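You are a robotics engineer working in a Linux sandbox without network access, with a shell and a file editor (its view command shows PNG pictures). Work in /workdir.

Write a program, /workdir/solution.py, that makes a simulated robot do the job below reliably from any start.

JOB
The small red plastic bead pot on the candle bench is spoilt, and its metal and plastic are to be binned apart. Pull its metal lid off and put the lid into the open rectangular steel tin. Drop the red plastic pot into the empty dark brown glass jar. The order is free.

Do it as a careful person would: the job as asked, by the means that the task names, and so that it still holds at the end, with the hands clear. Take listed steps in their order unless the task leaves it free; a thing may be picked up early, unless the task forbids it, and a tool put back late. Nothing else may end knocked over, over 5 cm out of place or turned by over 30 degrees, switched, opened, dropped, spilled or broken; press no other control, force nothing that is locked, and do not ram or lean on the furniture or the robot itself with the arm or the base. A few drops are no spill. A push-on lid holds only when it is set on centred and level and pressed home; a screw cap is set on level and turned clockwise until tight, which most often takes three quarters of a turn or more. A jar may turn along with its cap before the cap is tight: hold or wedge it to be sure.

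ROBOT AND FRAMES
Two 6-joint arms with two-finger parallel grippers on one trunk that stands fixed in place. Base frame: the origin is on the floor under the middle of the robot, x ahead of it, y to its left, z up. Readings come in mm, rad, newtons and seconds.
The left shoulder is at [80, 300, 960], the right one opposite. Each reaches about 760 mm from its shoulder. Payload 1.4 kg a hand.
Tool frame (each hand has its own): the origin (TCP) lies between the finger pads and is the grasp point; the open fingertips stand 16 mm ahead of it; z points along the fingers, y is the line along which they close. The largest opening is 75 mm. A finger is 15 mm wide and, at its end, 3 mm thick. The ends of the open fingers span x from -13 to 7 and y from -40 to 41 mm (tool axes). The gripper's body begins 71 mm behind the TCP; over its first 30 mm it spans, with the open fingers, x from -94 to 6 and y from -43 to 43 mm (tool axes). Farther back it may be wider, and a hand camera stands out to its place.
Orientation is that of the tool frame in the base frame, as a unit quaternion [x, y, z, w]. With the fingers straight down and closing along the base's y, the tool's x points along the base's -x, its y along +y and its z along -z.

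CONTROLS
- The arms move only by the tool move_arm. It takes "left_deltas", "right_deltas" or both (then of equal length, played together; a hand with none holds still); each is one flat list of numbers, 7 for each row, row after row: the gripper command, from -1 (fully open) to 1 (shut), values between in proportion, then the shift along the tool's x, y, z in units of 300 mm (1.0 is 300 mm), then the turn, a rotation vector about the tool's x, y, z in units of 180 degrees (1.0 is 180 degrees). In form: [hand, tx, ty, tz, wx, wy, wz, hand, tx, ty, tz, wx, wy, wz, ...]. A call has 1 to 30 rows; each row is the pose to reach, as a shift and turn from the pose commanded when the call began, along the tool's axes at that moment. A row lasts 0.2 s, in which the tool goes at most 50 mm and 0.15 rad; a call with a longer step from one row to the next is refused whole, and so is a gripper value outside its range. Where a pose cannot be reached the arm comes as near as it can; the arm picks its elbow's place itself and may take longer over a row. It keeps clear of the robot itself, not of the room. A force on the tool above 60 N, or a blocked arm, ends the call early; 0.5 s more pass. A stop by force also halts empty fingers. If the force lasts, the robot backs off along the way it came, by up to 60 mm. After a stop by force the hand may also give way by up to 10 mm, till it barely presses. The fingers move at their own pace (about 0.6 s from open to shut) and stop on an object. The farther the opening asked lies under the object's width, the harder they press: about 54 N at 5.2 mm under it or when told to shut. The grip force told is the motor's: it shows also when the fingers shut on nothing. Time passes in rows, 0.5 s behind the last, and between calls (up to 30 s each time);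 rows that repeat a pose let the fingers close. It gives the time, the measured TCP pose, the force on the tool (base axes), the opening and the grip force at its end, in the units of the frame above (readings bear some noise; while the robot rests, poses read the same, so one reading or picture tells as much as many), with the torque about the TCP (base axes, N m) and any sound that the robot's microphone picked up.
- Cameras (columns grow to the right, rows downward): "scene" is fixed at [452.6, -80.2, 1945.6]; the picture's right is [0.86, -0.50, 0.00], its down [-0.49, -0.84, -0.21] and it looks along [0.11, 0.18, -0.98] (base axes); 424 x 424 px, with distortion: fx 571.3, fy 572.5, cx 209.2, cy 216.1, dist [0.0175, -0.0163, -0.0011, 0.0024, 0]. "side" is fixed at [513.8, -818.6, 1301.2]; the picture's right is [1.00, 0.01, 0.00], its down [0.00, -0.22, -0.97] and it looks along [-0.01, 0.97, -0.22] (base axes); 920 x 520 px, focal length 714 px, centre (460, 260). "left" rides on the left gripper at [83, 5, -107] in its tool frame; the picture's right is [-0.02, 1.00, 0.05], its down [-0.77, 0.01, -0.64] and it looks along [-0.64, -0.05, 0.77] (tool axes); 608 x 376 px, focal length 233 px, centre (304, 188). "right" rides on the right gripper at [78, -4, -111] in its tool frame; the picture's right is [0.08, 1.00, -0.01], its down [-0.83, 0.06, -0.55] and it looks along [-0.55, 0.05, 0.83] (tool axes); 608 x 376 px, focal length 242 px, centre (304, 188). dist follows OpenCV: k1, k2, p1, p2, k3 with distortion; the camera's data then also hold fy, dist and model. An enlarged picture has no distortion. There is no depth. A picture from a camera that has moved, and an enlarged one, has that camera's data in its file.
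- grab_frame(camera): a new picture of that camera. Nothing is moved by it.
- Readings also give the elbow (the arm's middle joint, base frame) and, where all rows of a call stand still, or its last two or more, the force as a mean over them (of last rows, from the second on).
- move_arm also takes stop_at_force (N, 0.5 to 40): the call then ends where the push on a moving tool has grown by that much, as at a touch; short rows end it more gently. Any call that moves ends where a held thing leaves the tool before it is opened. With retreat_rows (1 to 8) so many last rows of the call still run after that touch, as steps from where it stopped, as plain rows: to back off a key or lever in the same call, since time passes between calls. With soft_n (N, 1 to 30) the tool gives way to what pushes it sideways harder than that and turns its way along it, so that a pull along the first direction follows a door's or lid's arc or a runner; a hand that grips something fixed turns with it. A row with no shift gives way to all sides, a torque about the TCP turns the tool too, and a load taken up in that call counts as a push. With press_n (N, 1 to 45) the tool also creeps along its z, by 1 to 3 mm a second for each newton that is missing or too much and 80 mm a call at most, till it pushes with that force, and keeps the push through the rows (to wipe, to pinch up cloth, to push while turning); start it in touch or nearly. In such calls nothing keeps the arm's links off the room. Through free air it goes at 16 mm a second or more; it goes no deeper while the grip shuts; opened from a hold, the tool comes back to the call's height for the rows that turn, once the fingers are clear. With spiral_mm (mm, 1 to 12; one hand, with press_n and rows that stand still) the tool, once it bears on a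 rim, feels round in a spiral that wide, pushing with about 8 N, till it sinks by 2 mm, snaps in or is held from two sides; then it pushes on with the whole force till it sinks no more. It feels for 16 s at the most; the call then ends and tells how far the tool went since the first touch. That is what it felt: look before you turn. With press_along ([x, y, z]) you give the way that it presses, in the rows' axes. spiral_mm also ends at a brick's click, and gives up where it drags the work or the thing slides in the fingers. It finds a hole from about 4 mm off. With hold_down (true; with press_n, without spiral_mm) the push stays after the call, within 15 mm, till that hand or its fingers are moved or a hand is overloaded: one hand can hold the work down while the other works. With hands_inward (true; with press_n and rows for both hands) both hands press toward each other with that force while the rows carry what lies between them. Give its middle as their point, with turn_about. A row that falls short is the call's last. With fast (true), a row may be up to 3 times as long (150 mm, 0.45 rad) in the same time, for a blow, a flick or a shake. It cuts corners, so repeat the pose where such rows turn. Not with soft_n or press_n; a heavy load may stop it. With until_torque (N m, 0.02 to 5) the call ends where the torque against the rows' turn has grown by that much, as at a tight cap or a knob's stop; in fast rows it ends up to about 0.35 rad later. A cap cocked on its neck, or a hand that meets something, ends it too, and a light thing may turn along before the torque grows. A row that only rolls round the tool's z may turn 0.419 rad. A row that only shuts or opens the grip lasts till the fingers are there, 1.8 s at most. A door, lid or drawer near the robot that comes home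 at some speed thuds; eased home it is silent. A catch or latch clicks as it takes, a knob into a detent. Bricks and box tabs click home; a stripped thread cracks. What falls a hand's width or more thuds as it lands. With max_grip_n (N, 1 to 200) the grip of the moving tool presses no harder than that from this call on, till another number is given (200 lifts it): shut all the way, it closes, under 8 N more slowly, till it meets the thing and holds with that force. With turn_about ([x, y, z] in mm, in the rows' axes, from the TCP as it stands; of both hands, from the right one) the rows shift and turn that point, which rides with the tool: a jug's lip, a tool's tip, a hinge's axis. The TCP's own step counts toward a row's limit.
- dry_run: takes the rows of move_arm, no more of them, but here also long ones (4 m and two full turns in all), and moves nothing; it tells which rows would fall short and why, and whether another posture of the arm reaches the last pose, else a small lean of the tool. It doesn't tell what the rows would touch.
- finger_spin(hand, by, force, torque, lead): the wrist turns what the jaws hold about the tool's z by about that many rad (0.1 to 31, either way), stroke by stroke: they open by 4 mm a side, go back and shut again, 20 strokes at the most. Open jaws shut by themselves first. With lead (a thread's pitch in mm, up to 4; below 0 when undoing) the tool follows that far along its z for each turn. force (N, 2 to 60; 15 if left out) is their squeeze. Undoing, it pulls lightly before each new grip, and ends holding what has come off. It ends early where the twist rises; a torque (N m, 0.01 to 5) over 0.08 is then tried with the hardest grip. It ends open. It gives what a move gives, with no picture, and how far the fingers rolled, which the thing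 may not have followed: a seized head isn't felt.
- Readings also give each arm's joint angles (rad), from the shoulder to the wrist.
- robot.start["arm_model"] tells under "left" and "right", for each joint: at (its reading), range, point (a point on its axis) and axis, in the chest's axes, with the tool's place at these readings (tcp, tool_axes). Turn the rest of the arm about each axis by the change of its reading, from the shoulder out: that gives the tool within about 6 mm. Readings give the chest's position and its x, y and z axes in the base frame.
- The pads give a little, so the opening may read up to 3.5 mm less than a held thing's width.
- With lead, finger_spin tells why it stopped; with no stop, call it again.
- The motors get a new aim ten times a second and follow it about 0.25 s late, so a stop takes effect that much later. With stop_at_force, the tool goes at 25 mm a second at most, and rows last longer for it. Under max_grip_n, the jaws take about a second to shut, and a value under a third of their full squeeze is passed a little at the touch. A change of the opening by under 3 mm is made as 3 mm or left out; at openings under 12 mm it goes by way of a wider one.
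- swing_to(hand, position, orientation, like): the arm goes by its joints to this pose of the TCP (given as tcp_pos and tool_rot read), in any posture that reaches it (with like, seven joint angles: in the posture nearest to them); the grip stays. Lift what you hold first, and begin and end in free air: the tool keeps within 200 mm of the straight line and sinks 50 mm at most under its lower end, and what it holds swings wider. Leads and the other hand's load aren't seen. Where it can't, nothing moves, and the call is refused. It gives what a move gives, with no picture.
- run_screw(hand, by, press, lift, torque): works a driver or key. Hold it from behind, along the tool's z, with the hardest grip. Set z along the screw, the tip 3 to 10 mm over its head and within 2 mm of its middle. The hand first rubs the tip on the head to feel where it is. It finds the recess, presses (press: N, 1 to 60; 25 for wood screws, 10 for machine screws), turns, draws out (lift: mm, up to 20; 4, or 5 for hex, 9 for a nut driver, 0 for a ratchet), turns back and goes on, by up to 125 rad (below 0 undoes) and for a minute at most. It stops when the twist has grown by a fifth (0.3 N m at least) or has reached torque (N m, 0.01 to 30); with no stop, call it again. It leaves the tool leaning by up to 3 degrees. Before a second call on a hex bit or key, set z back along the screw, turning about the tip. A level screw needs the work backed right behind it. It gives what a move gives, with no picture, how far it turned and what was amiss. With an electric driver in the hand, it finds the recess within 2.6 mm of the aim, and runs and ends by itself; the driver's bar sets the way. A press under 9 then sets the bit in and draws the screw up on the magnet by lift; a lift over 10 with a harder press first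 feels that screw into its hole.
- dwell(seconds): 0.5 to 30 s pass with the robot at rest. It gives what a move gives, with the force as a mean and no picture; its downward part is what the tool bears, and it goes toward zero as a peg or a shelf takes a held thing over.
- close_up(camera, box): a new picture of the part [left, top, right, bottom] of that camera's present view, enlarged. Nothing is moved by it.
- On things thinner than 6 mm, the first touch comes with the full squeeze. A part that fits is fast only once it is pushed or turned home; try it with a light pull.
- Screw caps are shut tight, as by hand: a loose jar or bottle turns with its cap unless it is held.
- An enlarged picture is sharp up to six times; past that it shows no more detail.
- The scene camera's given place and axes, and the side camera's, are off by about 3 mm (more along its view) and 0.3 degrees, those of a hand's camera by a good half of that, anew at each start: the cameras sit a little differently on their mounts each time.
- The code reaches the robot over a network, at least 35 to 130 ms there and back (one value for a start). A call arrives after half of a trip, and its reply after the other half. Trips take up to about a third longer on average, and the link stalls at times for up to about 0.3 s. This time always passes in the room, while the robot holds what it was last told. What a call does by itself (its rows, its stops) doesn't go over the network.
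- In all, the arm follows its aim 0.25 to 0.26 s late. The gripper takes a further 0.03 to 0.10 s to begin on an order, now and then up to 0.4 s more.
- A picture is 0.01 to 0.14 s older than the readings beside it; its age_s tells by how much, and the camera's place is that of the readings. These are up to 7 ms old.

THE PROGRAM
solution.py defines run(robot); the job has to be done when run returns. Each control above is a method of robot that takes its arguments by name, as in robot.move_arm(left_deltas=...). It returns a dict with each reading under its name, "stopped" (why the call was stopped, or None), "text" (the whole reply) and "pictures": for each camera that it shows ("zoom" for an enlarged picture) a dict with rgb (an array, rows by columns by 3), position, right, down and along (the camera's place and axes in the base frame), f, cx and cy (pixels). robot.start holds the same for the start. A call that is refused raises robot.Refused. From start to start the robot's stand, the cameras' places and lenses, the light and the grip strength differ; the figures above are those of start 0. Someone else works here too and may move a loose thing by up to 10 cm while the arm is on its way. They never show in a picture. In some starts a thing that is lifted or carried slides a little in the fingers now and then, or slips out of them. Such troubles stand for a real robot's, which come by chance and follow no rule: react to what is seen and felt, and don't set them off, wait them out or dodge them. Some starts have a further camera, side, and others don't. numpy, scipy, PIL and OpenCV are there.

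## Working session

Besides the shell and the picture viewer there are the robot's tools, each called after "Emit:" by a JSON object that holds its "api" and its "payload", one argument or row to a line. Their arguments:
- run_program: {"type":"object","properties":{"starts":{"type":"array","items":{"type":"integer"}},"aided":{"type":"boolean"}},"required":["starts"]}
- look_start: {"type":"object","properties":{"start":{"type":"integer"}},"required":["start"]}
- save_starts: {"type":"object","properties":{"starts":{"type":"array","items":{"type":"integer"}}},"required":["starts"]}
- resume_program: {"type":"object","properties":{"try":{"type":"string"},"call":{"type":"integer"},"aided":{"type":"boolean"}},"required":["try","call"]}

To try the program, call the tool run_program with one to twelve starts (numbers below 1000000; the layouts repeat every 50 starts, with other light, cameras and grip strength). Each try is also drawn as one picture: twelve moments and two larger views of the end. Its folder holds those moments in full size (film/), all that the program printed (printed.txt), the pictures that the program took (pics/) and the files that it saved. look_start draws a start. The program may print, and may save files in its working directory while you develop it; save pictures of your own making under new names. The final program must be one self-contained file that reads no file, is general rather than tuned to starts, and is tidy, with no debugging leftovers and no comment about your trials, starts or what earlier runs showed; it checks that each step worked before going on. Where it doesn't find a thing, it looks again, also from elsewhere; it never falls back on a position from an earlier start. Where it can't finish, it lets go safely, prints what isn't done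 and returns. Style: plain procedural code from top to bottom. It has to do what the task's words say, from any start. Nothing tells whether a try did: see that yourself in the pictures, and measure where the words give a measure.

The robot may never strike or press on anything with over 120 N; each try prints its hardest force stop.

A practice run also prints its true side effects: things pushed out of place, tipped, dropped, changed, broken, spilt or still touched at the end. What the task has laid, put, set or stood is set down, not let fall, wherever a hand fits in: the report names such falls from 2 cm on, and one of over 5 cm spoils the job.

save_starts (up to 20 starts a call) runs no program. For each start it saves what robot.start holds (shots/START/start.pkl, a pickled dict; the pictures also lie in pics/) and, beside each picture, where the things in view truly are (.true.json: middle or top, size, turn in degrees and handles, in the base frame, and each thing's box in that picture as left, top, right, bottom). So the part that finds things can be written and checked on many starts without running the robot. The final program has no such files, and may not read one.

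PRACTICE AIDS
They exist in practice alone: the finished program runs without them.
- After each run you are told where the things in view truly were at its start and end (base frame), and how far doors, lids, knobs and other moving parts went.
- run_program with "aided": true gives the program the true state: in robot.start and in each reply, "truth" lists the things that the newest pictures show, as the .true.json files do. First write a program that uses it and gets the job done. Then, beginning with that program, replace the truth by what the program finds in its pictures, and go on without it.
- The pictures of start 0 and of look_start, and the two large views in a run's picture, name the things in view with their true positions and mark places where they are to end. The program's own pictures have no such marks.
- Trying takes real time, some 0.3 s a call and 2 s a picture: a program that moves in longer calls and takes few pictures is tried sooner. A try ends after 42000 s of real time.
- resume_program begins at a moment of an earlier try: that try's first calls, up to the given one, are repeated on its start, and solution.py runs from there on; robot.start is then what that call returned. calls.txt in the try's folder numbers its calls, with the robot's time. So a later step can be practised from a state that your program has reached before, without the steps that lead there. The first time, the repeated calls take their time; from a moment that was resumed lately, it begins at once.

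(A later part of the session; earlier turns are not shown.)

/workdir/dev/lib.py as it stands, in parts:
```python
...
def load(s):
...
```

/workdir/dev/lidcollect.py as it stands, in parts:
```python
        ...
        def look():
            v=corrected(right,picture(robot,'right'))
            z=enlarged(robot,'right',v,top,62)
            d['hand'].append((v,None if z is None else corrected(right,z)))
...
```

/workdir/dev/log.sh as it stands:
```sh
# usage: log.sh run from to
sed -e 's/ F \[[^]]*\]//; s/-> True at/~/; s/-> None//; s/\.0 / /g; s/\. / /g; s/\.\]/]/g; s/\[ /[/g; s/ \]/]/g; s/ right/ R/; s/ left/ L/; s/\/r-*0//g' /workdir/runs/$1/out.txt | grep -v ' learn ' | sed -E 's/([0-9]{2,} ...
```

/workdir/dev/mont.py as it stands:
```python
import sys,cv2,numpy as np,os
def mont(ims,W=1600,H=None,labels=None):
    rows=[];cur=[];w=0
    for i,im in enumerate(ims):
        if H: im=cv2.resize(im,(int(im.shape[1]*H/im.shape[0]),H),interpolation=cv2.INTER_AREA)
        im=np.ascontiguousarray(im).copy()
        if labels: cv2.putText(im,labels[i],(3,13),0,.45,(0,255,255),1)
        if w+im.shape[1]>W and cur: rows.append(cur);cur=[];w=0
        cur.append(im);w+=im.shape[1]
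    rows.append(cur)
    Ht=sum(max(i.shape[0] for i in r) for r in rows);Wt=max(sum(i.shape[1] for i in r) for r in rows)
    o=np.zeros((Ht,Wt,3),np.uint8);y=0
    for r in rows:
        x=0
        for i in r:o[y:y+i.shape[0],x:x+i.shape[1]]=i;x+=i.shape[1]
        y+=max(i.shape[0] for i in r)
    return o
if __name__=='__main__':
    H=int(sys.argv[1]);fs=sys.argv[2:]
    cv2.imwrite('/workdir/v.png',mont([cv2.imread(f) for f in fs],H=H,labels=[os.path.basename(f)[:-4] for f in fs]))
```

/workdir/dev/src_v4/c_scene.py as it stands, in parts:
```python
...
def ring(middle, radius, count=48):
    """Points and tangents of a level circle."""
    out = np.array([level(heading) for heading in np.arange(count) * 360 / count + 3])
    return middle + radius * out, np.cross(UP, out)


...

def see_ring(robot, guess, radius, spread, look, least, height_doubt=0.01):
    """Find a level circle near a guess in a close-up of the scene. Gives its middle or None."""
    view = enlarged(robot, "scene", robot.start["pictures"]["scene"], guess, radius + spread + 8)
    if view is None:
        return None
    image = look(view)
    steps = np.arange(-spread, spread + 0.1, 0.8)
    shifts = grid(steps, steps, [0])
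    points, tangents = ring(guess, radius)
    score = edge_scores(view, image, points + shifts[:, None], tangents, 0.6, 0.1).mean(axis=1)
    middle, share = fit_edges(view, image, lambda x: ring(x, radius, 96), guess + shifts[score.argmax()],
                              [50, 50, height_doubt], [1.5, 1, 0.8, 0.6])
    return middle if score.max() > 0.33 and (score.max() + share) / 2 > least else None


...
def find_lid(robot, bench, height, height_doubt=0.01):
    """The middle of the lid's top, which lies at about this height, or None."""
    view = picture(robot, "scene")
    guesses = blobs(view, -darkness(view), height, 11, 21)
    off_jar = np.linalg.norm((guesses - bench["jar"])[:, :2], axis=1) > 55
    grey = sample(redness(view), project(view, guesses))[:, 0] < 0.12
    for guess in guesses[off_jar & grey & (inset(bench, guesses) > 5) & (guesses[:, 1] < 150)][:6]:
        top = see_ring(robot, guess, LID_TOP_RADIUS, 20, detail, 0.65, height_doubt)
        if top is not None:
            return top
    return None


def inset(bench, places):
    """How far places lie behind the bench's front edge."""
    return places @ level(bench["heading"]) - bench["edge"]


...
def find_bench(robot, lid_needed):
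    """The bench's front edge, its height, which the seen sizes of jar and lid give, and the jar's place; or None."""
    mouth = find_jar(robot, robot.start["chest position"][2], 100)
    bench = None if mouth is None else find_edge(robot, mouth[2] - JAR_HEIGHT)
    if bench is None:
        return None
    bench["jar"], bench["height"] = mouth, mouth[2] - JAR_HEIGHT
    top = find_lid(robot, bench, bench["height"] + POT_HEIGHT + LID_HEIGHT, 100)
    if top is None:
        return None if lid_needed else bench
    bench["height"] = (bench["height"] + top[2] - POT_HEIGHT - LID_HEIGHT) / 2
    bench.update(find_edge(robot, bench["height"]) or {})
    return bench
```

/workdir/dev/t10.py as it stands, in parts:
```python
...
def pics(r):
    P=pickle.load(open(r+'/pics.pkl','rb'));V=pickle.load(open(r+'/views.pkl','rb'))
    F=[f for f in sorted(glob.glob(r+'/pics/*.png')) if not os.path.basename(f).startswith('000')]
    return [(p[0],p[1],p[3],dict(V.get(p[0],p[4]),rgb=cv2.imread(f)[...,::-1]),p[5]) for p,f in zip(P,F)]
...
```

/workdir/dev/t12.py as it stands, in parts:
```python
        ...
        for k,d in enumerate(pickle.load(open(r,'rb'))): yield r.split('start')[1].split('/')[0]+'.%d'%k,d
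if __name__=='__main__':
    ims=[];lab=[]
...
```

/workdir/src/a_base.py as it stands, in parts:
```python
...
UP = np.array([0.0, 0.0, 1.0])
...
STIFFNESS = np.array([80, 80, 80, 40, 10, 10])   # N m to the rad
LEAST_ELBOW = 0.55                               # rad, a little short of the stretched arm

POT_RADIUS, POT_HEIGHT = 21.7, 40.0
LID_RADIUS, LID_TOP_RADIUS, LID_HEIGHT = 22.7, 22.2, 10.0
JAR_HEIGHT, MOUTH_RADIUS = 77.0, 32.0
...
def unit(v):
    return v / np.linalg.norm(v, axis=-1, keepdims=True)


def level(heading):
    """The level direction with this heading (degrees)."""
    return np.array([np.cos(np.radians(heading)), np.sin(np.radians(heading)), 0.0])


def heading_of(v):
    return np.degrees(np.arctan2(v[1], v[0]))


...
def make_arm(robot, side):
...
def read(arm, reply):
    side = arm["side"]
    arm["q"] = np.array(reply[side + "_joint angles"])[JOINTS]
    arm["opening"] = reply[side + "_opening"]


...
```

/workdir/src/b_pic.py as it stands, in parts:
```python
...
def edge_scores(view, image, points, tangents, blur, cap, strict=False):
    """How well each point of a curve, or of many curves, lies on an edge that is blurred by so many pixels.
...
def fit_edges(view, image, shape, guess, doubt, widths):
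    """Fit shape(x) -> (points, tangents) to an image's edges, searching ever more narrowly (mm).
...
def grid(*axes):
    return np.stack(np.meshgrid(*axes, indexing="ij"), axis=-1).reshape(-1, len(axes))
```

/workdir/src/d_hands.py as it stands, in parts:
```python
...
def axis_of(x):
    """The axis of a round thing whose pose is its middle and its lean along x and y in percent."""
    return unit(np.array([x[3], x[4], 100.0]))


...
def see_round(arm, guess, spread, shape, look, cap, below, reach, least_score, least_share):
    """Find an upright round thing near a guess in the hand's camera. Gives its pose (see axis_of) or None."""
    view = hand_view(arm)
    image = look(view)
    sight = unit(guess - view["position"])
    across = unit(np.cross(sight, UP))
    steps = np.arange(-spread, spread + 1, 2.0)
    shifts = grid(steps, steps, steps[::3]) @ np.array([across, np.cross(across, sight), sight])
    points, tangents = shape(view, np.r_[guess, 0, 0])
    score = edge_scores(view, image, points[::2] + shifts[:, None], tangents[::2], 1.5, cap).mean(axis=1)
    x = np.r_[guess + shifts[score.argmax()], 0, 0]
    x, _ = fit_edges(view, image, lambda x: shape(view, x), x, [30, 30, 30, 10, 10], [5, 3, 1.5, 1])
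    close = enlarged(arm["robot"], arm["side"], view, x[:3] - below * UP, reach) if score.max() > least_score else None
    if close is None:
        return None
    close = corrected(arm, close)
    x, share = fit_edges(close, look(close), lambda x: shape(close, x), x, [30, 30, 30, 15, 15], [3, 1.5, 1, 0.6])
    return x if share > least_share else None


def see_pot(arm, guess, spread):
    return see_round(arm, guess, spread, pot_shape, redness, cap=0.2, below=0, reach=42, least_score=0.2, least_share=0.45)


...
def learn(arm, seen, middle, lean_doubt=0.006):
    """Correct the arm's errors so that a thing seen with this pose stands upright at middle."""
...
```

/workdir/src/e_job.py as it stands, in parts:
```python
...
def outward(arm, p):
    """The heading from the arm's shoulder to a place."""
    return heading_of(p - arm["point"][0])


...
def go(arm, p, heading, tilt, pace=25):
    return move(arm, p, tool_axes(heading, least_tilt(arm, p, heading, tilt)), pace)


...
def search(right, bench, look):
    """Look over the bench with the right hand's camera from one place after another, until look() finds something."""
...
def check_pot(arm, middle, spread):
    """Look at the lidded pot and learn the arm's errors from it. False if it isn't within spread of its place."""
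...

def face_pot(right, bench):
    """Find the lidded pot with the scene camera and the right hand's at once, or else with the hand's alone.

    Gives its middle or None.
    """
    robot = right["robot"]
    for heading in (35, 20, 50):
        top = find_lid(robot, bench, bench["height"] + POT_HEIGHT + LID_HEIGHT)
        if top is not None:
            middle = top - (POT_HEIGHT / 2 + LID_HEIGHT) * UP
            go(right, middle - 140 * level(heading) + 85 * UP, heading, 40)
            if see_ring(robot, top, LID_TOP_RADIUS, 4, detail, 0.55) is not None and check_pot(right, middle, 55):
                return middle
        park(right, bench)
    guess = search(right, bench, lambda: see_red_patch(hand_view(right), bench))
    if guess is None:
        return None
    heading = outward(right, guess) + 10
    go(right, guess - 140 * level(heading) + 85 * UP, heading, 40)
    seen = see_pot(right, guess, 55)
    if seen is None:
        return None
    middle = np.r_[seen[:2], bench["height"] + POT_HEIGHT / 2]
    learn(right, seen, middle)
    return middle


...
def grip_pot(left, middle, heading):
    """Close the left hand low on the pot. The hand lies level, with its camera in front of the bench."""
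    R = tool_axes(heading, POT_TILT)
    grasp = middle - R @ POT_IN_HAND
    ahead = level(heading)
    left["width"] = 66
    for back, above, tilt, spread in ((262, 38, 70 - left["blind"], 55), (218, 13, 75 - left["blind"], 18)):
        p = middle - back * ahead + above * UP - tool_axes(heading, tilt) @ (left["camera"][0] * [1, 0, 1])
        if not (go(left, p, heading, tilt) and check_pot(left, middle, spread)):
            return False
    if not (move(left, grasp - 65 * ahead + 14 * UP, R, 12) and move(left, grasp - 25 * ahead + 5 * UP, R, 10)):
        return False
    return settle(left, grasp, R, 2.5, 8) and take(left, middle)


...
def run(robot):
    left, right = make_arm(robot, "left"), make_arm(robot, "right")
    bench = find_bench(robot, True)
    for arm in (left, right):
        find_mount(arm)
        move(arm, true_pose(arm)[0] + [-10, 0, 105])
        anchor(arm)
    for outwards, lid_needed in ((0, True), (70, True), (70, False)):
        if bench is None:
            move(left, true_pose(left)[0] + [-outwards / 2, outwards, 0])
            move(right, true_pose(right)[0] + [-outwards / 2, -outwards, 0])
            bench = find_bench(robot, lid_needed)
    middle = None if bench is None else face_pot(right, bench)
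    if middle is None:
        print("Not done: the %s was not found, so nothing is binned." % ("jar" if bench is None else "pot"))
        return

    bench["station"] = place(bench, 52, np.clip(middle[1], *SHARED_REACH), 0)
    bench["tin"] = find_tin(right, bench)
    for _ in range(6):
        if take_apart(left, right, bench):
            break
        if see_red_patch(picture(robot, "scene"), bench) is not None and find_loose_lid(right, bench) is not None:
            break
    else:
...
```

View /workdir/v.png

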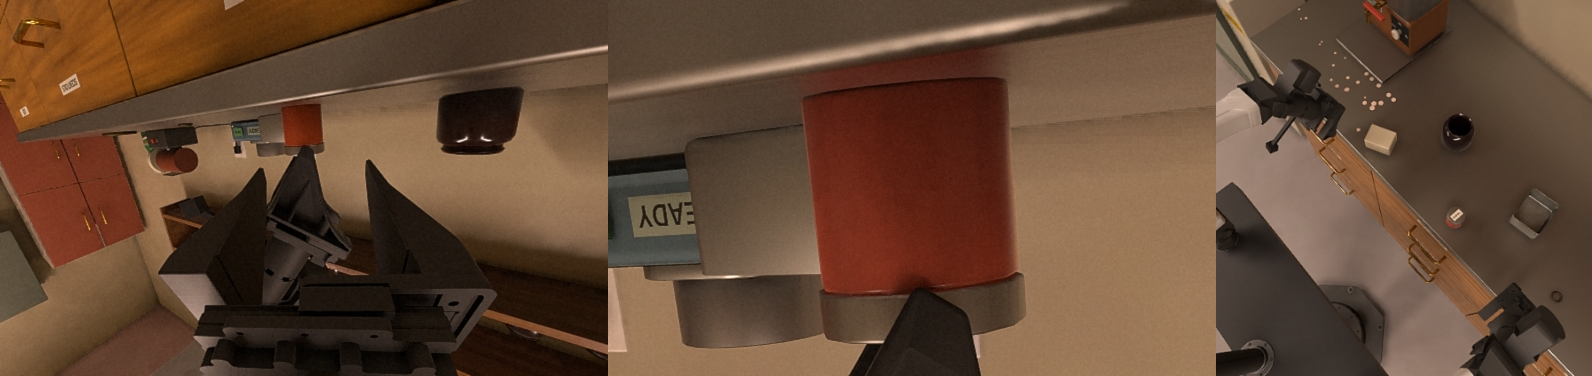

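```bash
cd /workdir && grep "see_pot left\|find_mount\|learn" runs/025_start20732/out.txt | cut -c1-160 | head -14; sh dev/log.sh 025_start20732 48 54 | cut -c1-150; sh dev/log.sh 025_start20530 52 84 | cut -c1-130
```

```text
6 t0 find_mount left -> None [-1.6 -1.3 2.3]
8 t4 find_mount right -> None [ 1.3 -1. -1.9]
16 t11 learn right [542.9 -79.4 932.6 -3.3 -3.3] [552.1 -78.2 891.8] -> None [ 0. 4.2 0.9 -2.5 0.7 -1.1 3.9 2.1 -6. ]
34 t26 learn right [554. -76.9 892.6 1.3 2.1] [555. -75.6 891.8] -> None [ 0.2 3.9 1.5 -3.4 0.8 -0.2 3.1 2.3 -8.6]
37 t29 learn right [556.9 -75. 883.2 2.7 1.7] [555. -75.6 891.8] -> None [ -0.1 2. 0.5 -1. -0.2 -1.3 6.9 2.8 -19.6]
42 t33 learn right [552.7 -74.1 891.6 1. 0.2] [555. -75.6 891.8] -> None [ -0.3 2. 0.4 -1.1 -0.3 -1.6 7.6 2. -20.2]
47 t37 learn right [554. -75. 893.5 0.4 -0.2] [555. -75.6 891.8] -> None [ -0.3 2. 0.3 -1. -0.2 -1.7 8. 1.9 -21.7]
52 t44 see_pot left [555. -75.6 891.8] 55 -> [539. -87.9 948.7 -4.5 1.6] None
70 t63 learn right [554.2 -79.7 894.9 -1.2 -0.6] [552.5 -79.5 891.8] -> None [ -0.3 1.9 0.6 -0.8 -0.3 -1.9 9.2 2.5 -22.1]
73 t66 learn right [554.8 -76.5 887.8 1.8 1. ] [552.5 -79.5 891.8] -> None [ -0.4 1.3 -0.2 0.3 -0.5 -2.1 8.5 1. -27.1]
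79 t71 learn right [553. -78.6 892.7 1.2 0.7] [552.5 -79.5 891.8] -> None [ -0.5 1.3 -0.4 0.3 -0.6 -2.2 7.3 0.1 -28.9]
84 t75 learn right [552.5 -80.3 892.7 0.4 0.5] [552.5 -79.5 891.8] -> None [ -0.5 1.3 -0.4 0.3 -0.6 -2.2 7.3 0.3 -30. ]
89 t81 see_pot left [552.5 -79.5 891.8] 55 -> [538.9 -87.9 949.1 -4.5 1. ] None
120 t105 learn right [550.6 -80. 893.3 -0.9 -1.5] [552. -79.1 891.8] -> None [ -0.4 1.4 -0.5 0.5 -0.4 -2.2 8.7 1.7 -30.4]
49 t39 grip R 0  at [552 -81 926] h58/t34 open 44 pot [18 1.7 29] lid [3.8 1.6 8.2]
49 t39 grip_lid R [555 -75 891] 58.50 -> True 
50 t44 move L [431 -14 975] h-26/t75 25 ~ [-1.2 1.2 -3.3] h-26/t75 open 66.1
52 t44 see_pot L [555 -75 891] 55 -> [539 -87 948 -4.5 1.6] None
52 t44 grip_pot L [555 -75 891] -26.50 -> False 
   pot-jar [-171 -169  -19] lid-tin [-155  124   21]
54 t54 move R [540 -183 1008] h56/t40 12 ~ [-0.7 -1.9 -1.3] h55/t39 open 45.1
54 t54 pull L R {} -> True 
56 t54 see_ring  [708 -33 975] 32.00 20  0.55 0.01 -> [710 -32 975] None
57 t57 move R [530 -361 998] h23/t35 25 ~ [3 -1.1 0.6] h23/t35 open 45.1
58 t60 move L [529 -182 1013] h-30/t89 12 ~ [-0.2 1.3 -14] h-30/t87/r1 open 43.0
59 t61 move L [529 -181 1013] h-30/t87 12 ~ [-1.4 0.5 -6.1] h-30/t86 open 43.0
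   !! 60 stopped in row 8 (left hand): the held thing L the tool; the commanded pose is now the measured one
61 t65 anchor L  
61 t65 move L [585 -54 1020] h-35/t60 25 -> False at [0.3 -7.1 4.2] h-35/t62 open 0.0
61 t65 face_jar L R {}  
62 t67 move L [538 -24 1033] h-34/t62 25 ~ [-0.2 0.5 2] h-34/t63 open 0.0
63 t71 move L [447 331 1018] h-0/t35 25 ~ [2.6 1.3 1.4] h-0/t36 open 0.0
65 t71 see_ring  [708 -30 975] 32.00 20  0.55 0.01 -> [710 -32 975] None
66 t71 pot_in_jar  {} -> False None
68 t71 see_ring  [708 -33 975] 32.00 20  0.55 0.01 -> [710 -32 975] None
69 t71 pot_in_jar  {} -> False None
70 t73 move R [561 -334 1031] h13/t50 25 ~ [-2.7 2.8 0.6] h14/t50 open 45.1
72 t73 close_fit R {}  [664 -308 939] 18 [7.9 10 13 16 19 97 100 103 106 109] -> ([651 -313 944 1.6 2.1 12], 0.86) 
72 t73 face_tin R {} 90 80 -> True 
73 t77 move R [617 -321 1009] h13/t50 25 ~ [-1.1 3.9 2.9] h13/t50 open 45.1
75 t77 close_fit R {}  [653 -314 944] 18 [6.9 9.9 12 15 18 96 99 102 105 108] -> ([651 -315 944 1.5 2 12], 0.86) 
75 t77 face_tin R {} 30 55 -> True 
76 t80 move R [646 -316 967] h13/t39 13.50 ~ [-1.4 2.7 0.8] h13/t40 open 45.1
77 t82 move R [646 -316 950] h13/t37 9.25 ~ [0.4 0.3 1.4] h13/t37 open 45.1
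78 t83 move R [646 -316 940] h13/t35 6.75 ~ [-4 0.9 -6.5] h13/t34 open 45.1
   pot-jar [-158  -53  -19] lid-tin [0 0 6]
81 t85 grip R 51  at [642 -314 933] h13/t34 open 50 pot [36 243 -7] lid [4 -0.6 28]
83 t87 grip R 0  at [643 -314 933] h13/t34 open 0 pot [36 243 -7.4] lid [4.5 -0.2 28]
84 t90 move R [643 -314 998] h13/t42 12 ~ [2 3.7 -4] h14/t41/r1 open 0.0
```

```bash
cd /workdir && sh dev/log.sh 025_start20732 0 17 | cut -c1-150; ls runs/025_start20732/fit_00* ; for d in runs/01[6-9]_* runs/02*; do [ -f $d/out.txt ] && echo "$d $(grep 'see_ring.* 100 ->' $d/out.txt | sed 's/.*-> //; s/None$//' | tr '\n' ' ')"; done | head -0; cat dev/lib.py | head -40; ls shots | wc -l
```

```text
2 t0 see_ring  [729 93 960] 32.00 20  0.55 100 -> [728 95 957] None
5 t0 see_ring  [558 -78 930] 22.20 20  0.65 100 -> [554 -77 913] None
6 t0 find_bench  True -> {} heading 0.50 edge 497.00 jar [728 95 957] height 871.77
6 t0 find_mount L  [-1.6 -1.3 2.3]
7 t3 move L [388 299 990] ~ [0.1 -0.7 -1.5] h-1/t0 open 74.9
8 t4 anchor L  
8 t4 find_mount R  [1.3 -1 -1.9]
9 t6 move R [386 -303 988] ~ [-0.8 -1.3 -0.5] h-0/t-0 open 74.9
10 t7 anchor R  
12 t7 see_ring  [561 -78 921] 22.20 20  0.65 0.01 -> [552 -78 921] None
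13 t11 move R [437 -158 976] h35/t40 25 ~ [-0 -0.2 -0.2] h35/t40 open 74.9
14 t11 see_ring  [552 -78 921] 22.20 4  0.55 -> [552 -78 921] None
16 t11 see_pot R [552 -78 891] 55 -> [542 -79 932 -3.3 -3.3] None
16 t11 face_pot R {} -> [552 -78 891]  off [-9.1 -0.8 36]
17 t13 move R [447 -157 981] h35/t37 12 ~ [1.1 -1.1 -1] h35/t37 open 74.9
runs/025_start20732/fit_002_see_ring.jpg
runs/025_start20732/fit_005_see_ring.jpg
runs/025_start20732/fit_006_find_mount.jpg
runs/025_start20732/fit_008_find_mount.jpg
import pickle,json,glob,sys,os,time
sys.path.insert(0,'/workdir/dev')
from mont import mont
for f in sorted(glob.glob('/workdir/src/*.py')): exec(open(f).read())
np.set_printoptions(precision=1,suppress=True,linewidth=170)
NM={'pot':'pot of beads','lid':'bead pot lid','jar':'empty candle jar','tin':'wax mould','wax':'wax block','ring':'grimy ring','drawer':'wax blocks drawer'}
def load(s):
    S=pickle.load(open(f'/workdir/shots/{s}/start.pkl','rb'));T={}
    for f in glob.glob(f'/workdir/shots/{s}/pics/*.true.json'):
        t=json.load(open(f))
        if isinstance(t,dict): t=t['things']
        for x in t:T[x['name']]=x
    for k,v in NM.items():
        if v in T:T[k]=T[v]
    return S,T
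def show(ims,**k): cv2.imwrite('/workdir/v.png',mont(ims,**k))
S9=[53,57,21,19,12,39,27,5,23,10,47,35]
def loadD(s):
    D=pickle.load(open(f'/workdir/runs/009_start{s}/D.pkl','rb'));T=D['T']
    for k,v in NM.items():
        if v in T:T[k]=T[v]
    return D,T
DEV={}
def pale(v,x):
    a,b=(np.median(sample(darkness(v),project(v,ring(x[:3],r)[0]))) for r in(6,30));return b-a
60
```

```bash
cd /workdir && python - <<'E'
import cv2,numpy as np,json,glob,re
d='runs/025_start20732/'
ims=[cv2.imread(d+n) for n in ('fit_002_see_ring.jpg','fit_005_see_ring.jpg')]
cv2.imwrite('v.png',np.hstack(ims))
for f in sorted(glob.glob(d+'pics/*.json'))[:8]:
    j=json.load(open(f)); print(f[-20:],{k:(np.round(v,3).tolist() if not isinstance(v,(str,dict)) and v is not None else v) for k,v in j.items() if k in('f','fy','cx','cy','dist','position','model')} if isinstance(j,dict) else '')
import ast
out=[]
for o in sorted(glob.glob('runs/01[2-9]_*/out.txt')+glob.glob('runs/02*/out.txt')):
    s=open(o).read()
    m=re.search(r'face_pot.*off \[(.*)\]',s)
    if m: out.append((o.split('start')[1][:-8],round(float(m[1].split()[2]))))
print(dict(out))
E
```

```text
2/pics/000_left.json {'position': [321.3, 311.3, 993.4], 'f': 217.6, 'cx': 304.0, 'cy': 188.0}
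/pics/000_right.json {'position': [314.5, -305.5, 991.5], 'f': 229.8, 'cx': 304.0, 'cy': 188.0}
/pics/000_scene.json {'position': [272.5, -193.5, 1881.2], 'f': 429.6, 'cx': 213.7, 'cy': 208.6, 'fy': 429.4, 'dist': [0.031, 0.004, -0.002, -0.0, 0.0], 'model': 'radial'}
2/pics/000_side.json {'position': [761.4, 747.6, 1416.7], 'f': 714.3, 'cx': 460.0, 'cy': 260.0}
/pics/001_scene.json {'position': [272.5, -193.5, 1881.2], 'f': 429.6, 'cx': 213.7, 'cy': 208.6, 'fy': 429.4, 'dist': [0.031, 0.004, -0.002, -0.0, 0.0], 'model': 'radial'}
2/pics/002_zoom.json {'position': [272.5, -193.5, 1881.2], 'f': 2569.5, 'cx': -157.2, 'cy': 609.2}
/pics/003_scene.json {'position': [272.5, -193.5, 1881.2], 'f': 429.6, 'cx': 213.7, 'cy': 208.6, 'fy': 429.4, 'dist': [0.031, 0.004, -0.002, -0.0, 0.0], 'model': 'radial'}
/pics/004_scene.json {'position': [272.5, -193.5, 1881.2], 'f': 429.6, 'cx': 213.7, 'cy': 208.6, 'fy': 429.4, 'dist': [0.031, 0.004, -0.002, -0.0, 0.0], 'model': 'radial'}
{'11': 2, '14': 7, '16': -1, '27': 8, '0': 3, '12': -11, '21': 9, '23': 6, '3': -3, '35': -2, '47': 9, '5': -5, '1': 6, '2': 9, '4': 5, '6': 13, '7': -2, '8': 22, '15': 16, '17': -8, '25': -8, '41': 21, '45': -3, '56': 7, '10': 5, '19': 6, '39': 6, '53': 10, '57': 0, '9': 1, '20530': -1, '20732': 36}
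```

Emit:
{"api": "save_starts", "payload": {
  "starts": [20732]
}}

```text
shots/20732: start.pkl, pics/000_scene.true.json, pics/000_right.true.json, pics/000_left.true.json, pics/000_side.true.json
```

View /workdir/v.png

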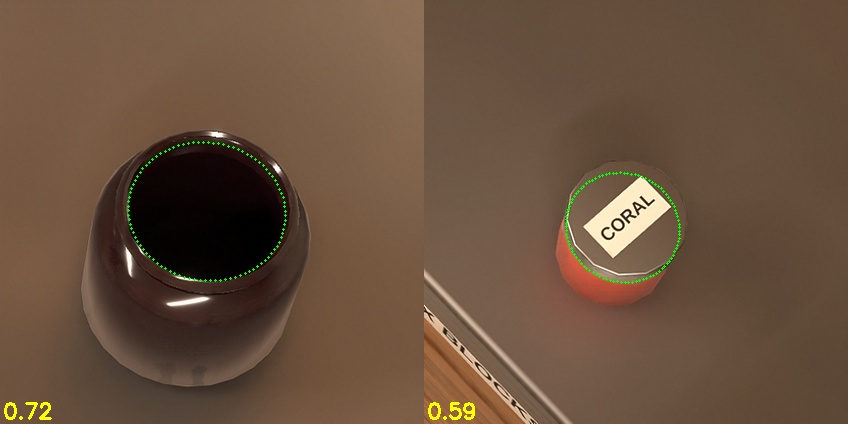

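```bash
cd /workdir && python - <<'E'
exec(open('dev/lib.py').read())
import collections
c=collections.Counter()
for s in os.listdir('shots'):
    S,T=load(s)
    c[tuple(tuple(T[k]['size']) if k in T else None for k in('pot','lid','jar','tin'))]+=1
    if s=='20732': print(T['lid'],T['jar'])
print(c)
E
```

```text
{'name': 'bead pot lid', 'centre': [543.0, -79.0, 954.0], 'size': [46.0, 46.0, 10.0], 'yaw': -1.0, 'tilt': 0, 'foot_top_z': [949.0, 959.0]} {'name': 'empty candle jar', 'centre': [714.0, 89.0, 947.0], 'size': [88.0, 88.0, 77.0], 'yaw': -18.0, 'tilt': 0, 'foot_top_z': [908.0, 986.0]}
Counter({((44.0, 44.0, 40.0), (46.0, 46.0, 10.0), (88.0, 88.0, 77.0), (100.0, 80.0, 50.0)): 61})
```

```bash
cd /workdir && cat dev/mk.sh; ls dev | tr '\n' ' '; grep -n "DEV\['pics'\]" -B8 -A3 dev/shim.py 2>/dev/null | head -50; cat dev/pv.py
```

```text
cd /workdir; cat src/*.py dev/shim.py > solution.py; python -m pyflakes solution.py 2>/dev/null; python -c "import ast;ast.parse(open('solution.py').read())"
cal.pkl e1.py e2.py e3.py e4.py e5.py e6.py e7.py g1.py geo.py geo2.py inject.py lib.py lib0.py lidcollect.py log.sh mk.sh mki.py mont.py pv.py shim.py src_v1 src_v2 src_v3 src_v4 summ.py t1.py t10.py t11.py t12.py t13.py t14.py t15.py t16.py t17.py t2.py t3.py t4.py t5.py t6.py t7.py t8.py t9.py tinres.pkl tinset.pkl tinset.py vis0.py 11-    def __init__(s,r): s._r=r; s.start=r.start; s.Refused=r.Refused; _upd(r.start)
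12-    def __getattr__(s,n):
13-        f=getattr(s._r,n)
14-        def g(**k):
15-            try: r=f(**k)
16-            except s._r.Refused as e: print('   !! refused',n,e);DEV['steps'].append('refused!');raise
17-            DEV['n']+=1;_upd(r);DEV['last']=r
18-            if 't' in r: DEV['t']=r['t'];DEV['r']=r
19:            for c,p in r['pictures'].items(): DEV['pics'].append((DEV['n'],k.get('camera'),c,_sys._getframe(2).f_code.co_name,{a:b for a,b in p.items() if a!='rgb'},dict(DEV['T'])))
20-            if n=='move_arm':
21-                for l in r['text'].split('\n'):
22-                    if not l.startswith(('t:','left_','right_','chest','truth')) and 'joints allow' not in l: print('   !!',DEV['n'],l[:300]);DEV['steps']+=[] if 'heard' in l else [l[:40]+'!']
--
75-    r=_fo(arm,path);d.update(q=arm['q'],aim=arm['aim'],n=DEV['n'],by=_sys._getframe(1).f_code.co_name);DEV.setdefault('log',[]).append(d);return r
76-_run=run
77-def run(robot):
78-    for n in TRACE:
79-        if n in globals(): _trace(n)
80-    with open('out.txt','w') as fo,_cl.redirect_stdout(fo):
81-        try: _run(_Wrap(robot))
82-        except Exception: _tb.print_exc(file=fo)
83:    _pk.dump(DEV['pics'],open('pics.pkl','wb'));_pk.dump(DEV.get('log'),open('log.pkl','wb'));_pk.dump(DEV.get('views'),open('views.pkl','wb'))
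84-    print(*[s for s in DEV['steps'] if s[-1]=='!' or s.startswith('pick')],*[l[:90] for l in open('out.txt') if l.startswith(('Not','Trace','Done'))])
# usage: pv.py H run n n ...  (fit overlay if there is one, else raw picture of call n); 'run' may be repeated
import sys,glob,pickle,cv2,os
sys.path.insert(0,'/workdir/dev');from mont import mont
H=int(sys.argv[1]);ims=[];lab=[]
for a in sys.argv[2:]:
    if '_' in a:
        d='/workdir/runs/'+a;P=pickle.load(open(d+'/pics.pkl','rb'));F=[f for f in sorted(glob.glob(d+'/pics/*.png')) if not os.path.basename(f).startswith('000')];M={p[0]:(f,p[1]) for p,f in zip(P,F)};tag=a.split('start')[1];continue
    ns=[n for n in M if M[n][1]=='side'] if a=='side' else [sorted(M)[int(a)]] if a[0]=='-' else [int(a.rstrip('r'))]
    for n in ns:
        g=glob.glob(d+'/fit_%03d_*'%n);im=cv2.imread(g[0] if g and a[-1]!='r' else M[n][0])
        ims.append(im[::-1,::-1] if M[n][1] in('left','right') else im);lab.append('%s:%d'%(tag,n))
cv2.imwrite('/workdir/v.png',mont(ims,H=H,labels=lab))
```

```bash
cd /workdir && cat > dev/h1.py <<'E'
exec(open('/workdir/dev/lib.py').read())
import re
def vec(s): return np.array([float(v) for v in s.split()])
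D={}
for o in sorted(glob.glob('runs/01[0-9]_*/out.txt')+glob.glob('runs/02*/out.txt')):
    d=o[:-8];s=open(o).read();st=d.split('start')[1]
    if not os.path.exists(d+'/pics.pkl'): continue
    P=pickle.load(open(d+'/pics.pkl','rb'));F=[f for f in sorted(glob.glob(d+'/pics/*.png')) if not os.path.basename(f).startswith('000')]
    if not P or not P[0][5]: continue
    m=re.search(r'see_pot right .*-> \[(.*)\]',s);ml=re.search(r'see_pot left .*-> \[(.*)\]',s)
    j=re.search(r'(\d+) t\d+ see_ring . \[(.*)\] 32.00 20 . 0.55 100 -> \[(.*)\]',s);l=re.search(r'(\d+) t\d+ see_ring . \[(.*)\] 22.20 20 . 0.\d+ 100 -> \[(.*)\]',s)
    if not(m and ml and j and l): continue
    M={p[0]:dict(p[4],rgb=cv2.imread(f)[...,::-1].copy()) for p,f in zip(P,F) if p[0] in(int(j[1]),int(l[1]))}
    D[st]=dict(T=P[0][5],R=vec(m[1]),L=vec(ml[1]),jg=vec(j[2]),j=vec(j[3]),lg=vec(l[2]),l=vec(l[3]),jv=M[int(j[1])],lv=M[int(l[1])])
pickle.dump(D,open('dev/h.pkl','wb'));print(len(D),D['20732']['T'])
E
python dev/h1.py | cut -c1-600
```

```text
29 {'pot of beads': {'name': 'pot of beads', 'centre': [543.0, -79.0, 928.0], 'size': [44.0, 44.0, 40.0], 'yaw': -1.0, 'tilt': 0, 'foot_top_z': [908.0, 948.0]}, 'empty candle jar': {'name': 'empty candle jar', 'centre': [714.0, 89.0, 947.0], 'size': [88.0, 88.0, 77.0], 'yaw': -18.0, 'tilt': 0, 'foot_top_z': [908.0, 986.0]}, 'wax block': {'name': 'wax block', 'centre': [546.0, 220.0, 930.0], 'size': [75.0, 57.0, 44.0], 'yaw': -64.0, 'tilt': 0, 'foot_top_z': [908.0, 953.0]}, 'grimy ring': {'name': 'grimy ring', 'centre': [591.0, -381.0, 911.0], 'size': [31.0, 31.0, 8.0], 'yaw': 3.0, 'tilt': 0, '
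```

```bash
cd /workdir && cat > dev/h2.py <<'E'
exec(open('/workdir/dev/lib.py').read())
D=pickle.load(open('dev/h.pkl','rb'));A=[]
for s,d in D.items():
    pot=np.array(d['T']['pot of beads']['centre']);b=pot[2]-20
    A.append([int(s),d['j'][2]-77-b,d['l'][2]-50-b,*(d['R'][:3]-pot),d['R'][3:]@level(35)[:2],*(d['L'][:3]-pot),d['L'][3:]@level(-28)[:2],b])
A=np.array(A);np.set_printoptions(precision=0)
print(A[:,[0,1,2,5,6,9,10,11]].astype(int));np.set_printoptions(precision=1)
print(A.mean(0)[1:],A.std(0)[1:])
for z,l in((5,6),(9,10)):
    k=np.polyfit(A[:,l],A[:,z],1);print(k,(A[:,z]-np.polyval(k,A[:,l])).std())
print(np.corrcoef(A[:,[1,2,5,9]].T))
E
python dev/h2.py
```

```text
[[   12     5    17     6    -4     2    -5   890]
 [   23    -9    -3    -8     0    19    -3   909]
 [    5    10     0     8    -4    25    -5   898]
 [    0    -4    -2    -5     0    37   -10   900]
 [   39    -6    -5     4    -2     9    -1   895]
 [   53   -13    -6    -4    -1    20     1   898]
 [   16    -3     5   -13     1    23    -9   909]
 [   21    -9    -8     0    -5    22    -6   902]
 [   27    -8    -7    -4    -1    -3    -2   894]
 [    3     6     0    -5     0    20    -6   898]
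 [   35    -2     5     1    -2   -13     0   896]
 [    6   -22    -4    -3    -2    21     1   904]
 [    7     3     0    19    -9   -31     6   892]
 [    9     3    -4    -9     0    10    -4   891]
 [   11    -4     0    -5    -1    13    -3   902]
 [   14   -16     2     7    -5    25    -4   893]
 [   47   -15    -2    -8     0     0    -2   909]
 [    1    -7    -4    16    -7     6    -4   896]
 [    2   -18     0     2    -3     0    -1   907]
 [    4    -5    -3     0    -3    31    -9   894]
 [    8   -31   -13    17    -9    19    -4   907]
 [   17   -23     3     5    -4    15    -4   900]
 [   45     7    -1   -10     0     0    -4   896]
 [   56    -6    -6    -3    -1    23    -7   904]
 [   10    -6    -4    -5     0    -1    -1   896]
 [   19    -8    -3   -12     2    -2     0   903]
 [   57     0     0    22    -9   -28     1   892]
 [20530     9    -6     7    -4    -6    -3   897]
 [20732   -27   -44     4    -4    20    -4   908]]
[ -7.1  -3.5  -1.7   0.5   0.9  -3.   -0.9  -3.3   9.7  -3.5 899.3] [10.7  9.5  3.   3.3  9.4  3.1  5.5  9.  16.3  3.6  5.8]
[-3.  -8.1] 2.3030230524032373
[-3.3 -1.8] 10.928141263760835
[[ 1.   0.5 -0.1 -0.3]
 [ 0.5  1.  -0.1 -0.2]
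 [-0.1 -0.1  1.  -0.4]
 [-0.3 -0.2 -0.4  1. ]]
```

```bash
cd /workdir && cat > dev/h3.py <<'E'
exec(open('/workdir/dev/lib.py').read())
D=pickle.load(open('dev/h.pkl','rb'))
def fit(view,guess,radius,spread,look,hd,skirt,cap=0.1):
    image=look(view)
    points,tangents=ring(0*UP,radius,96)
    if skirt:
        near=unit(points)@unit((view['position']-guess)*[1,1,0])>0.3
        points,tangents=np.vstack([points,points[near]*LID_RADIUS/radius-skirt*UP]),np.vstack([tangents,tangents[near]])
    steps=np.arange(-spread,spread+.1,.8);shifts=guess+grid(steps,steps,[0])
    score=edge_scores(view,image,points[::2]+shifts[:,None],tangents[::2],.6,cap).mean(1)
    m,share=fit_edges(view,image,lambda x:(x+points,tangents),shifts[score.argmax()],[50,50,hd],[1.5,1,.8,.6])
    return m,score.max(),share
if __name__=='__main__':
  for s,d in D.items():
    top=np.array(d['T']['bead pot lid']['centre'])+5*UP;v=d['lv'];o=[]
    for sk in(0,10):
        m,sc,sh=fit(v,d['lg'],22.2,20,detail,100,sk)
        c=v['position'];lat=c+(m-c)*(top[2]-c[2])/(m[2]-c[2])-top
        o.append('%4.0f (%2.0f %2.0f) %.2f %.2f'%(m[2]-top[2],*lat[:2],sc,sh))
    print(s.rjust(5),*o,sep=' | ')
E
python dev/h3.py
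```

```text
   12 |   16 (-2 -4) 0.89 0.94 |    3 (-2 -4) 0.91 0.90
   23 |   -3 ( 9  3) 0.90 0.98 |  -16 ( 9  2) 0.92 0.80
    5 |   -3 ( 3  4) 0.88 0.91 |   -5 ( 3  4) 0.88 0.92
    0 |   -3 ( 4  5) 0.95 0.93 |   -4 ( 4  5) 0.95 0.81
   39 |   -6 ( 1 -2) 0.81 0.84 |   -4 ( 1 -2) 0.86 0.81
   53 |   -7 (-2  0) 0.94 0.92 |  -10 (-2  0) 0.94 0.87
   16 |    6 (-4  2) 0.97 0.95 |    4 (-4  2) 0.92 0.78
   21 |   -9 (-4 -5) 0.95 0.98 |   -8 (-4 -5) 0.94 0.90
   27 |   -7 (-0 -1) 0.84 0.82 |   -6 (-0 -1) 0.88 0.77
    3 |    1 (-4 -7) 0.85 0.93 |   -3 (-4 -7) 0.89 0.93
   35 |    6 ( 2  0) 0.96 0.91 |  -11 ( 1  0) 0.95 0.86
    6 |   -4 (-1 -3) 0.79 0.88 |  -10 (-1 -3) 0.81 0.91
    7 |   -0 ( 7 -5) 0.79 0.82 |   -7 ( 7 -5) 0.79 0.88
    9 |   -5 (-3  5) 0.80 0.69 |  -12 (-3  5) 0.81 0.84
   11 |   -1 (-2  2) 0.99 0.97 |   -4 (-2  2) 0.97 0.88
   14 |    3 ( 0  2) 0.93 1.00 |    1 ( 0  2) 0.92 0.94
   47 |   -3 ( 0 -4) 0.92 0.98 |   -4 ( 0 -4) 0.93 0.86
    1 |   -4 (-3 -3) 0.90 0.89 |   -5 (-3 -3) 0.91 0.75
    2 |   -1 (-4  1) 0.81 0.92 |   -6 (-4  1) 0.84 0.87
    4 |   -3 (-0 -1) 0.86 0.78 |   -3 (-0 -1) 0.88 0.73
    8 |  -14 (-3  3) 0.77 0.84 |  -14 (-3  3) 0.79 0.84
   17 |    3 ( 3 -2) 0.75 0.95 |    1 ( 3 -2) 0.77 0.93
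   45 |   -2 (10 -2) 0.79 0.86 |    1 (10 -2) 0.84 0.87
   56 |   -7 (-5 -0) 0.87 0.92 |  -15 (-5 -0) 0.90 0.89
   10 |   -3 ( 0  2) 0.89 0.93 |   -3 ( 0  2) 0.90 0.93
   19 |   -3 (-2  1) 0.90 0.90 |  -13 (-2  1) 0.93 0.72
   57 |   -0 (-0 -4) 0.93 0.96 |   -2 (-0 -4) 0.90 0.89
20530 |   -7 ( 1 -5) 0.73 0.81 |   -3 ( 0 -6) 0.77 0.81
20732 |  -47 (-2 -4) 0.77 0.60 |  -12 ( 2 -2) 0.79 0.81
```

```bash
cd /workdir && cat > dev/h4.py <<'E'
exec(open('/workdir/dev/lib.py').read())
import re,types
def vec(s): return np.array([float(v) for v in s.split()])
A={}
for o in sorted(glob.glob('runs/01[2-9]_*/out.txt')+glob.glob('runs/02*/out.txt')):
    d=o[:-8];s=open(o).read();st=d.split('start')[1]
    if not(os.path.exists(d+'/log.pkl') and os.path.exists('shots/'+st)): continue
    L=pickle.load(open(d+'/log.pkl','rb'));m=re.search(r'(\d+) t\d+ learn right \[(.*?)\] \[(.*?)\]',s)
    if not(m and L): continue
    S,T=load(st);arm=make_arm(types.SimpleNamespace(start=S),'right')
    arm['q']=[e for e in L if e['side']=='right' and e['n']<=int(m[1])][-1]['q']
    mid=vec(m[3]);d0=arm['doubt'];r=[mid[2]-T['pot']['centre'][2]]
    for z in(12,100):
        arm['error']=np.zeros(9);arm['doubt']=d0+np.diag(np.r_[np.zeros(8),z*z]);learn(arm,vec(m[2]),mid);r.append(r[0]-arm['error'][8])
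    A[st]=r
A=np.array(list(A.values()));print(len(A),A.mean(0),A.std(0),A.min(0),A.max(0))
E
python dev/h4.py
```

```text
31 [ -5.3 -10.8 -12.7] [9.6 5.1 4.8] [-36.2 -23.8 -20.8] [11.4 -3.3 -2.7]
```

```bash
cd /workdir && python - <<'E'
def sub(f,a,b):
    s=open(f).read();assert s.count(a)==1,(f,a,s.count(a));open(f,'w').write(s.replace(a,b))
c='src/c_scene.py'
sub(c,'''def see_ring(robot, guess, radius, spread, look, least, height_doubt=0.01):
    """Find a level circle near a guess in a close-up of the scene. Gives its middle or None."""''',
'''def see_ring(robot, guess, radius, spread, look, least, height_doubt=0.01, wall=0):
    """Find a level circle near a guess in a close-up of the scene, and the foot of a wall under it, if it has one.

    Gives its middle or None.
    """''')
sub(c,'''    shifts = grid(steps, steps, [0])
    points, tangents = ring(guess, radius)
    score = edge_scores(view, image, points + shifts[:, None], tangents, 0.6, 0.1).mean(axis=1)
    middle, share = fit_edges(view, image, lambda x: ring(x, radius, 96), guess + shifts[score.argmax()],
''','''    places = guess + grid(steps, steps, [0])
    points, tangents = ring(0, radius, 96)
    foot = (points @ level(heading_of(view["position"] - guess)) > 0.3 * radius) & (wall > 0)
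    points, tangents = np.vstack([points, points[foot] - wall * UP]), np.vstack([tangents, tangents[foot]])
    score = edge_scores(view, image, points[::2] + places[:, None], tangents[::2], 0.6, 0.1).mean(axis=1)
    middle, share = fit_edges(view, image, lambda x: (x + points, tangents), places[score.argmax()],
''')
sub(c,'detail, 0.65, height_doubt)','detail, 0.65, height_doubt, LID_HEIGHT)')
sub(c,"its height, which the seen sizes of jar and lid give,","its rough height, which the seen sizes of jar and lid give,")
sub('src/d_hands.py','steps = np.arange(-spread, spread + 1, 2.0)','steps = np.arange(-spread, spread + 1, max(2.0, spread / 28))')
e='src/e_job.py'
sub(e,'''def face_pot(right, bench):''','''def approach(right, middle, heading):
    go(right, middle - 140 * level(heading) + 85 * UP, heading, 40)


def measure_height(right, bench):
    """Correct the bench's height from the right hand's view of the pot, whose seeming lean tells the arm's sag."""
    robot = right["robot"]
    top = find_lid(robot, bench, bench["height"] + POT_HEIGHT + LID_HEIGHT)
    if top is None:
        return
    guess = top - (POT_HEIGHT / 2 + LID_HEIGHT) * UP
    approach(right, guess, 35)
    seen = see_pot(right, guess, 75)
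    if seen is None:
        return
    height = seen[2] - POT_HEIGHT / 2 + SAG_LEVER * axis_of(seen) @ level(35)
    camera = np.array(robot.start["pictures"]["scene"]["position"])
    bench["edge"] += inset(bench, camera) * (height - bench["height"]) / (camera[2] - bench["height"])
    bench["jar"] = camera + (bench["jar"] - camera) * (height + JAR_HEIGHT - camera[2]) / (bench["jar"][2] - camera[2])
    bench["height"] = height


def face_pot(right, bench):''')
sub(e,'''            go(right, middle - 140 * level(heading) + 85 * UP, heading, 40)
            if see_ring(robot, top, LID_TOP_RADIUS, 4, detail, 0.55) is not None and check_pot(right, middle, 55):
''','''            approach(right, middle, heading)
            unmoved = see_ring(robot, top, LID_TOP_RADIUS, 4, detail, 0.55, wall=LID_HEIGHT) is not None
            if unmoved and check_pot(right, middle, 55):
''')
sub(e,'''    heading = outward(right, guess) + 10
    go(right, guess - 140 * level(heading) + 85 * UP, heading, 40)
''','''    approach(right, guess, outward(right, guess) + 10)
''')
sub(e,'70 - left["blind"], 55)','70 - left["blind"], 75)')
sub(e,'''    middle = None if bench is None else face_pot(right, bench)
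    if middle is None:
        print("Not done: the %s was not found, so nothing is binned." % ("jar" if bench is None else "pot"))
        return
''','''    if bench is None:
        print("Not done: the jar was not found, so nothing is binned.")
        return
    measure_height(right, bench)
    middle = face_pot(right, bench)
    if middle is None:
        print("Not done: the pot was not found, so nothing is binned.")
        return
''')
sub('src/a_base.py','''LEAST_ELBOW = 0.55 ''','''SAG_LEVER = 300                                  # mm by which an arm's end sinks for each rad that it sags
LEAST_ELBOW = 0.55 ''')
E
grep -n "^TRACE" dev/shim.py | cut -c1-60; sed -i "s/^TRACE *= *\(.\)/TRACE=['measure_height']+\1/" dev/shim.py; grep -n "^TRACE" dev/shim.py | cut -c1-100; python dev/mki.py 8:A 41:a 6: 12:N; tail -c 100 solution.py
```

```text
4:TRACE=['move','settle','anchor','grip','learn','see_pot','
6:TRACE+=STEPS
4:TRACE=['measure_height']+['move','settle','anchor','grip','learn','see_pot','see_jar','close_fit',
6:TRACE+=STEPS
r s.startswith('pick')],*[l[:90] for l in open('out.txt') if l.startswith(('Not','Trace','Done'))])
```

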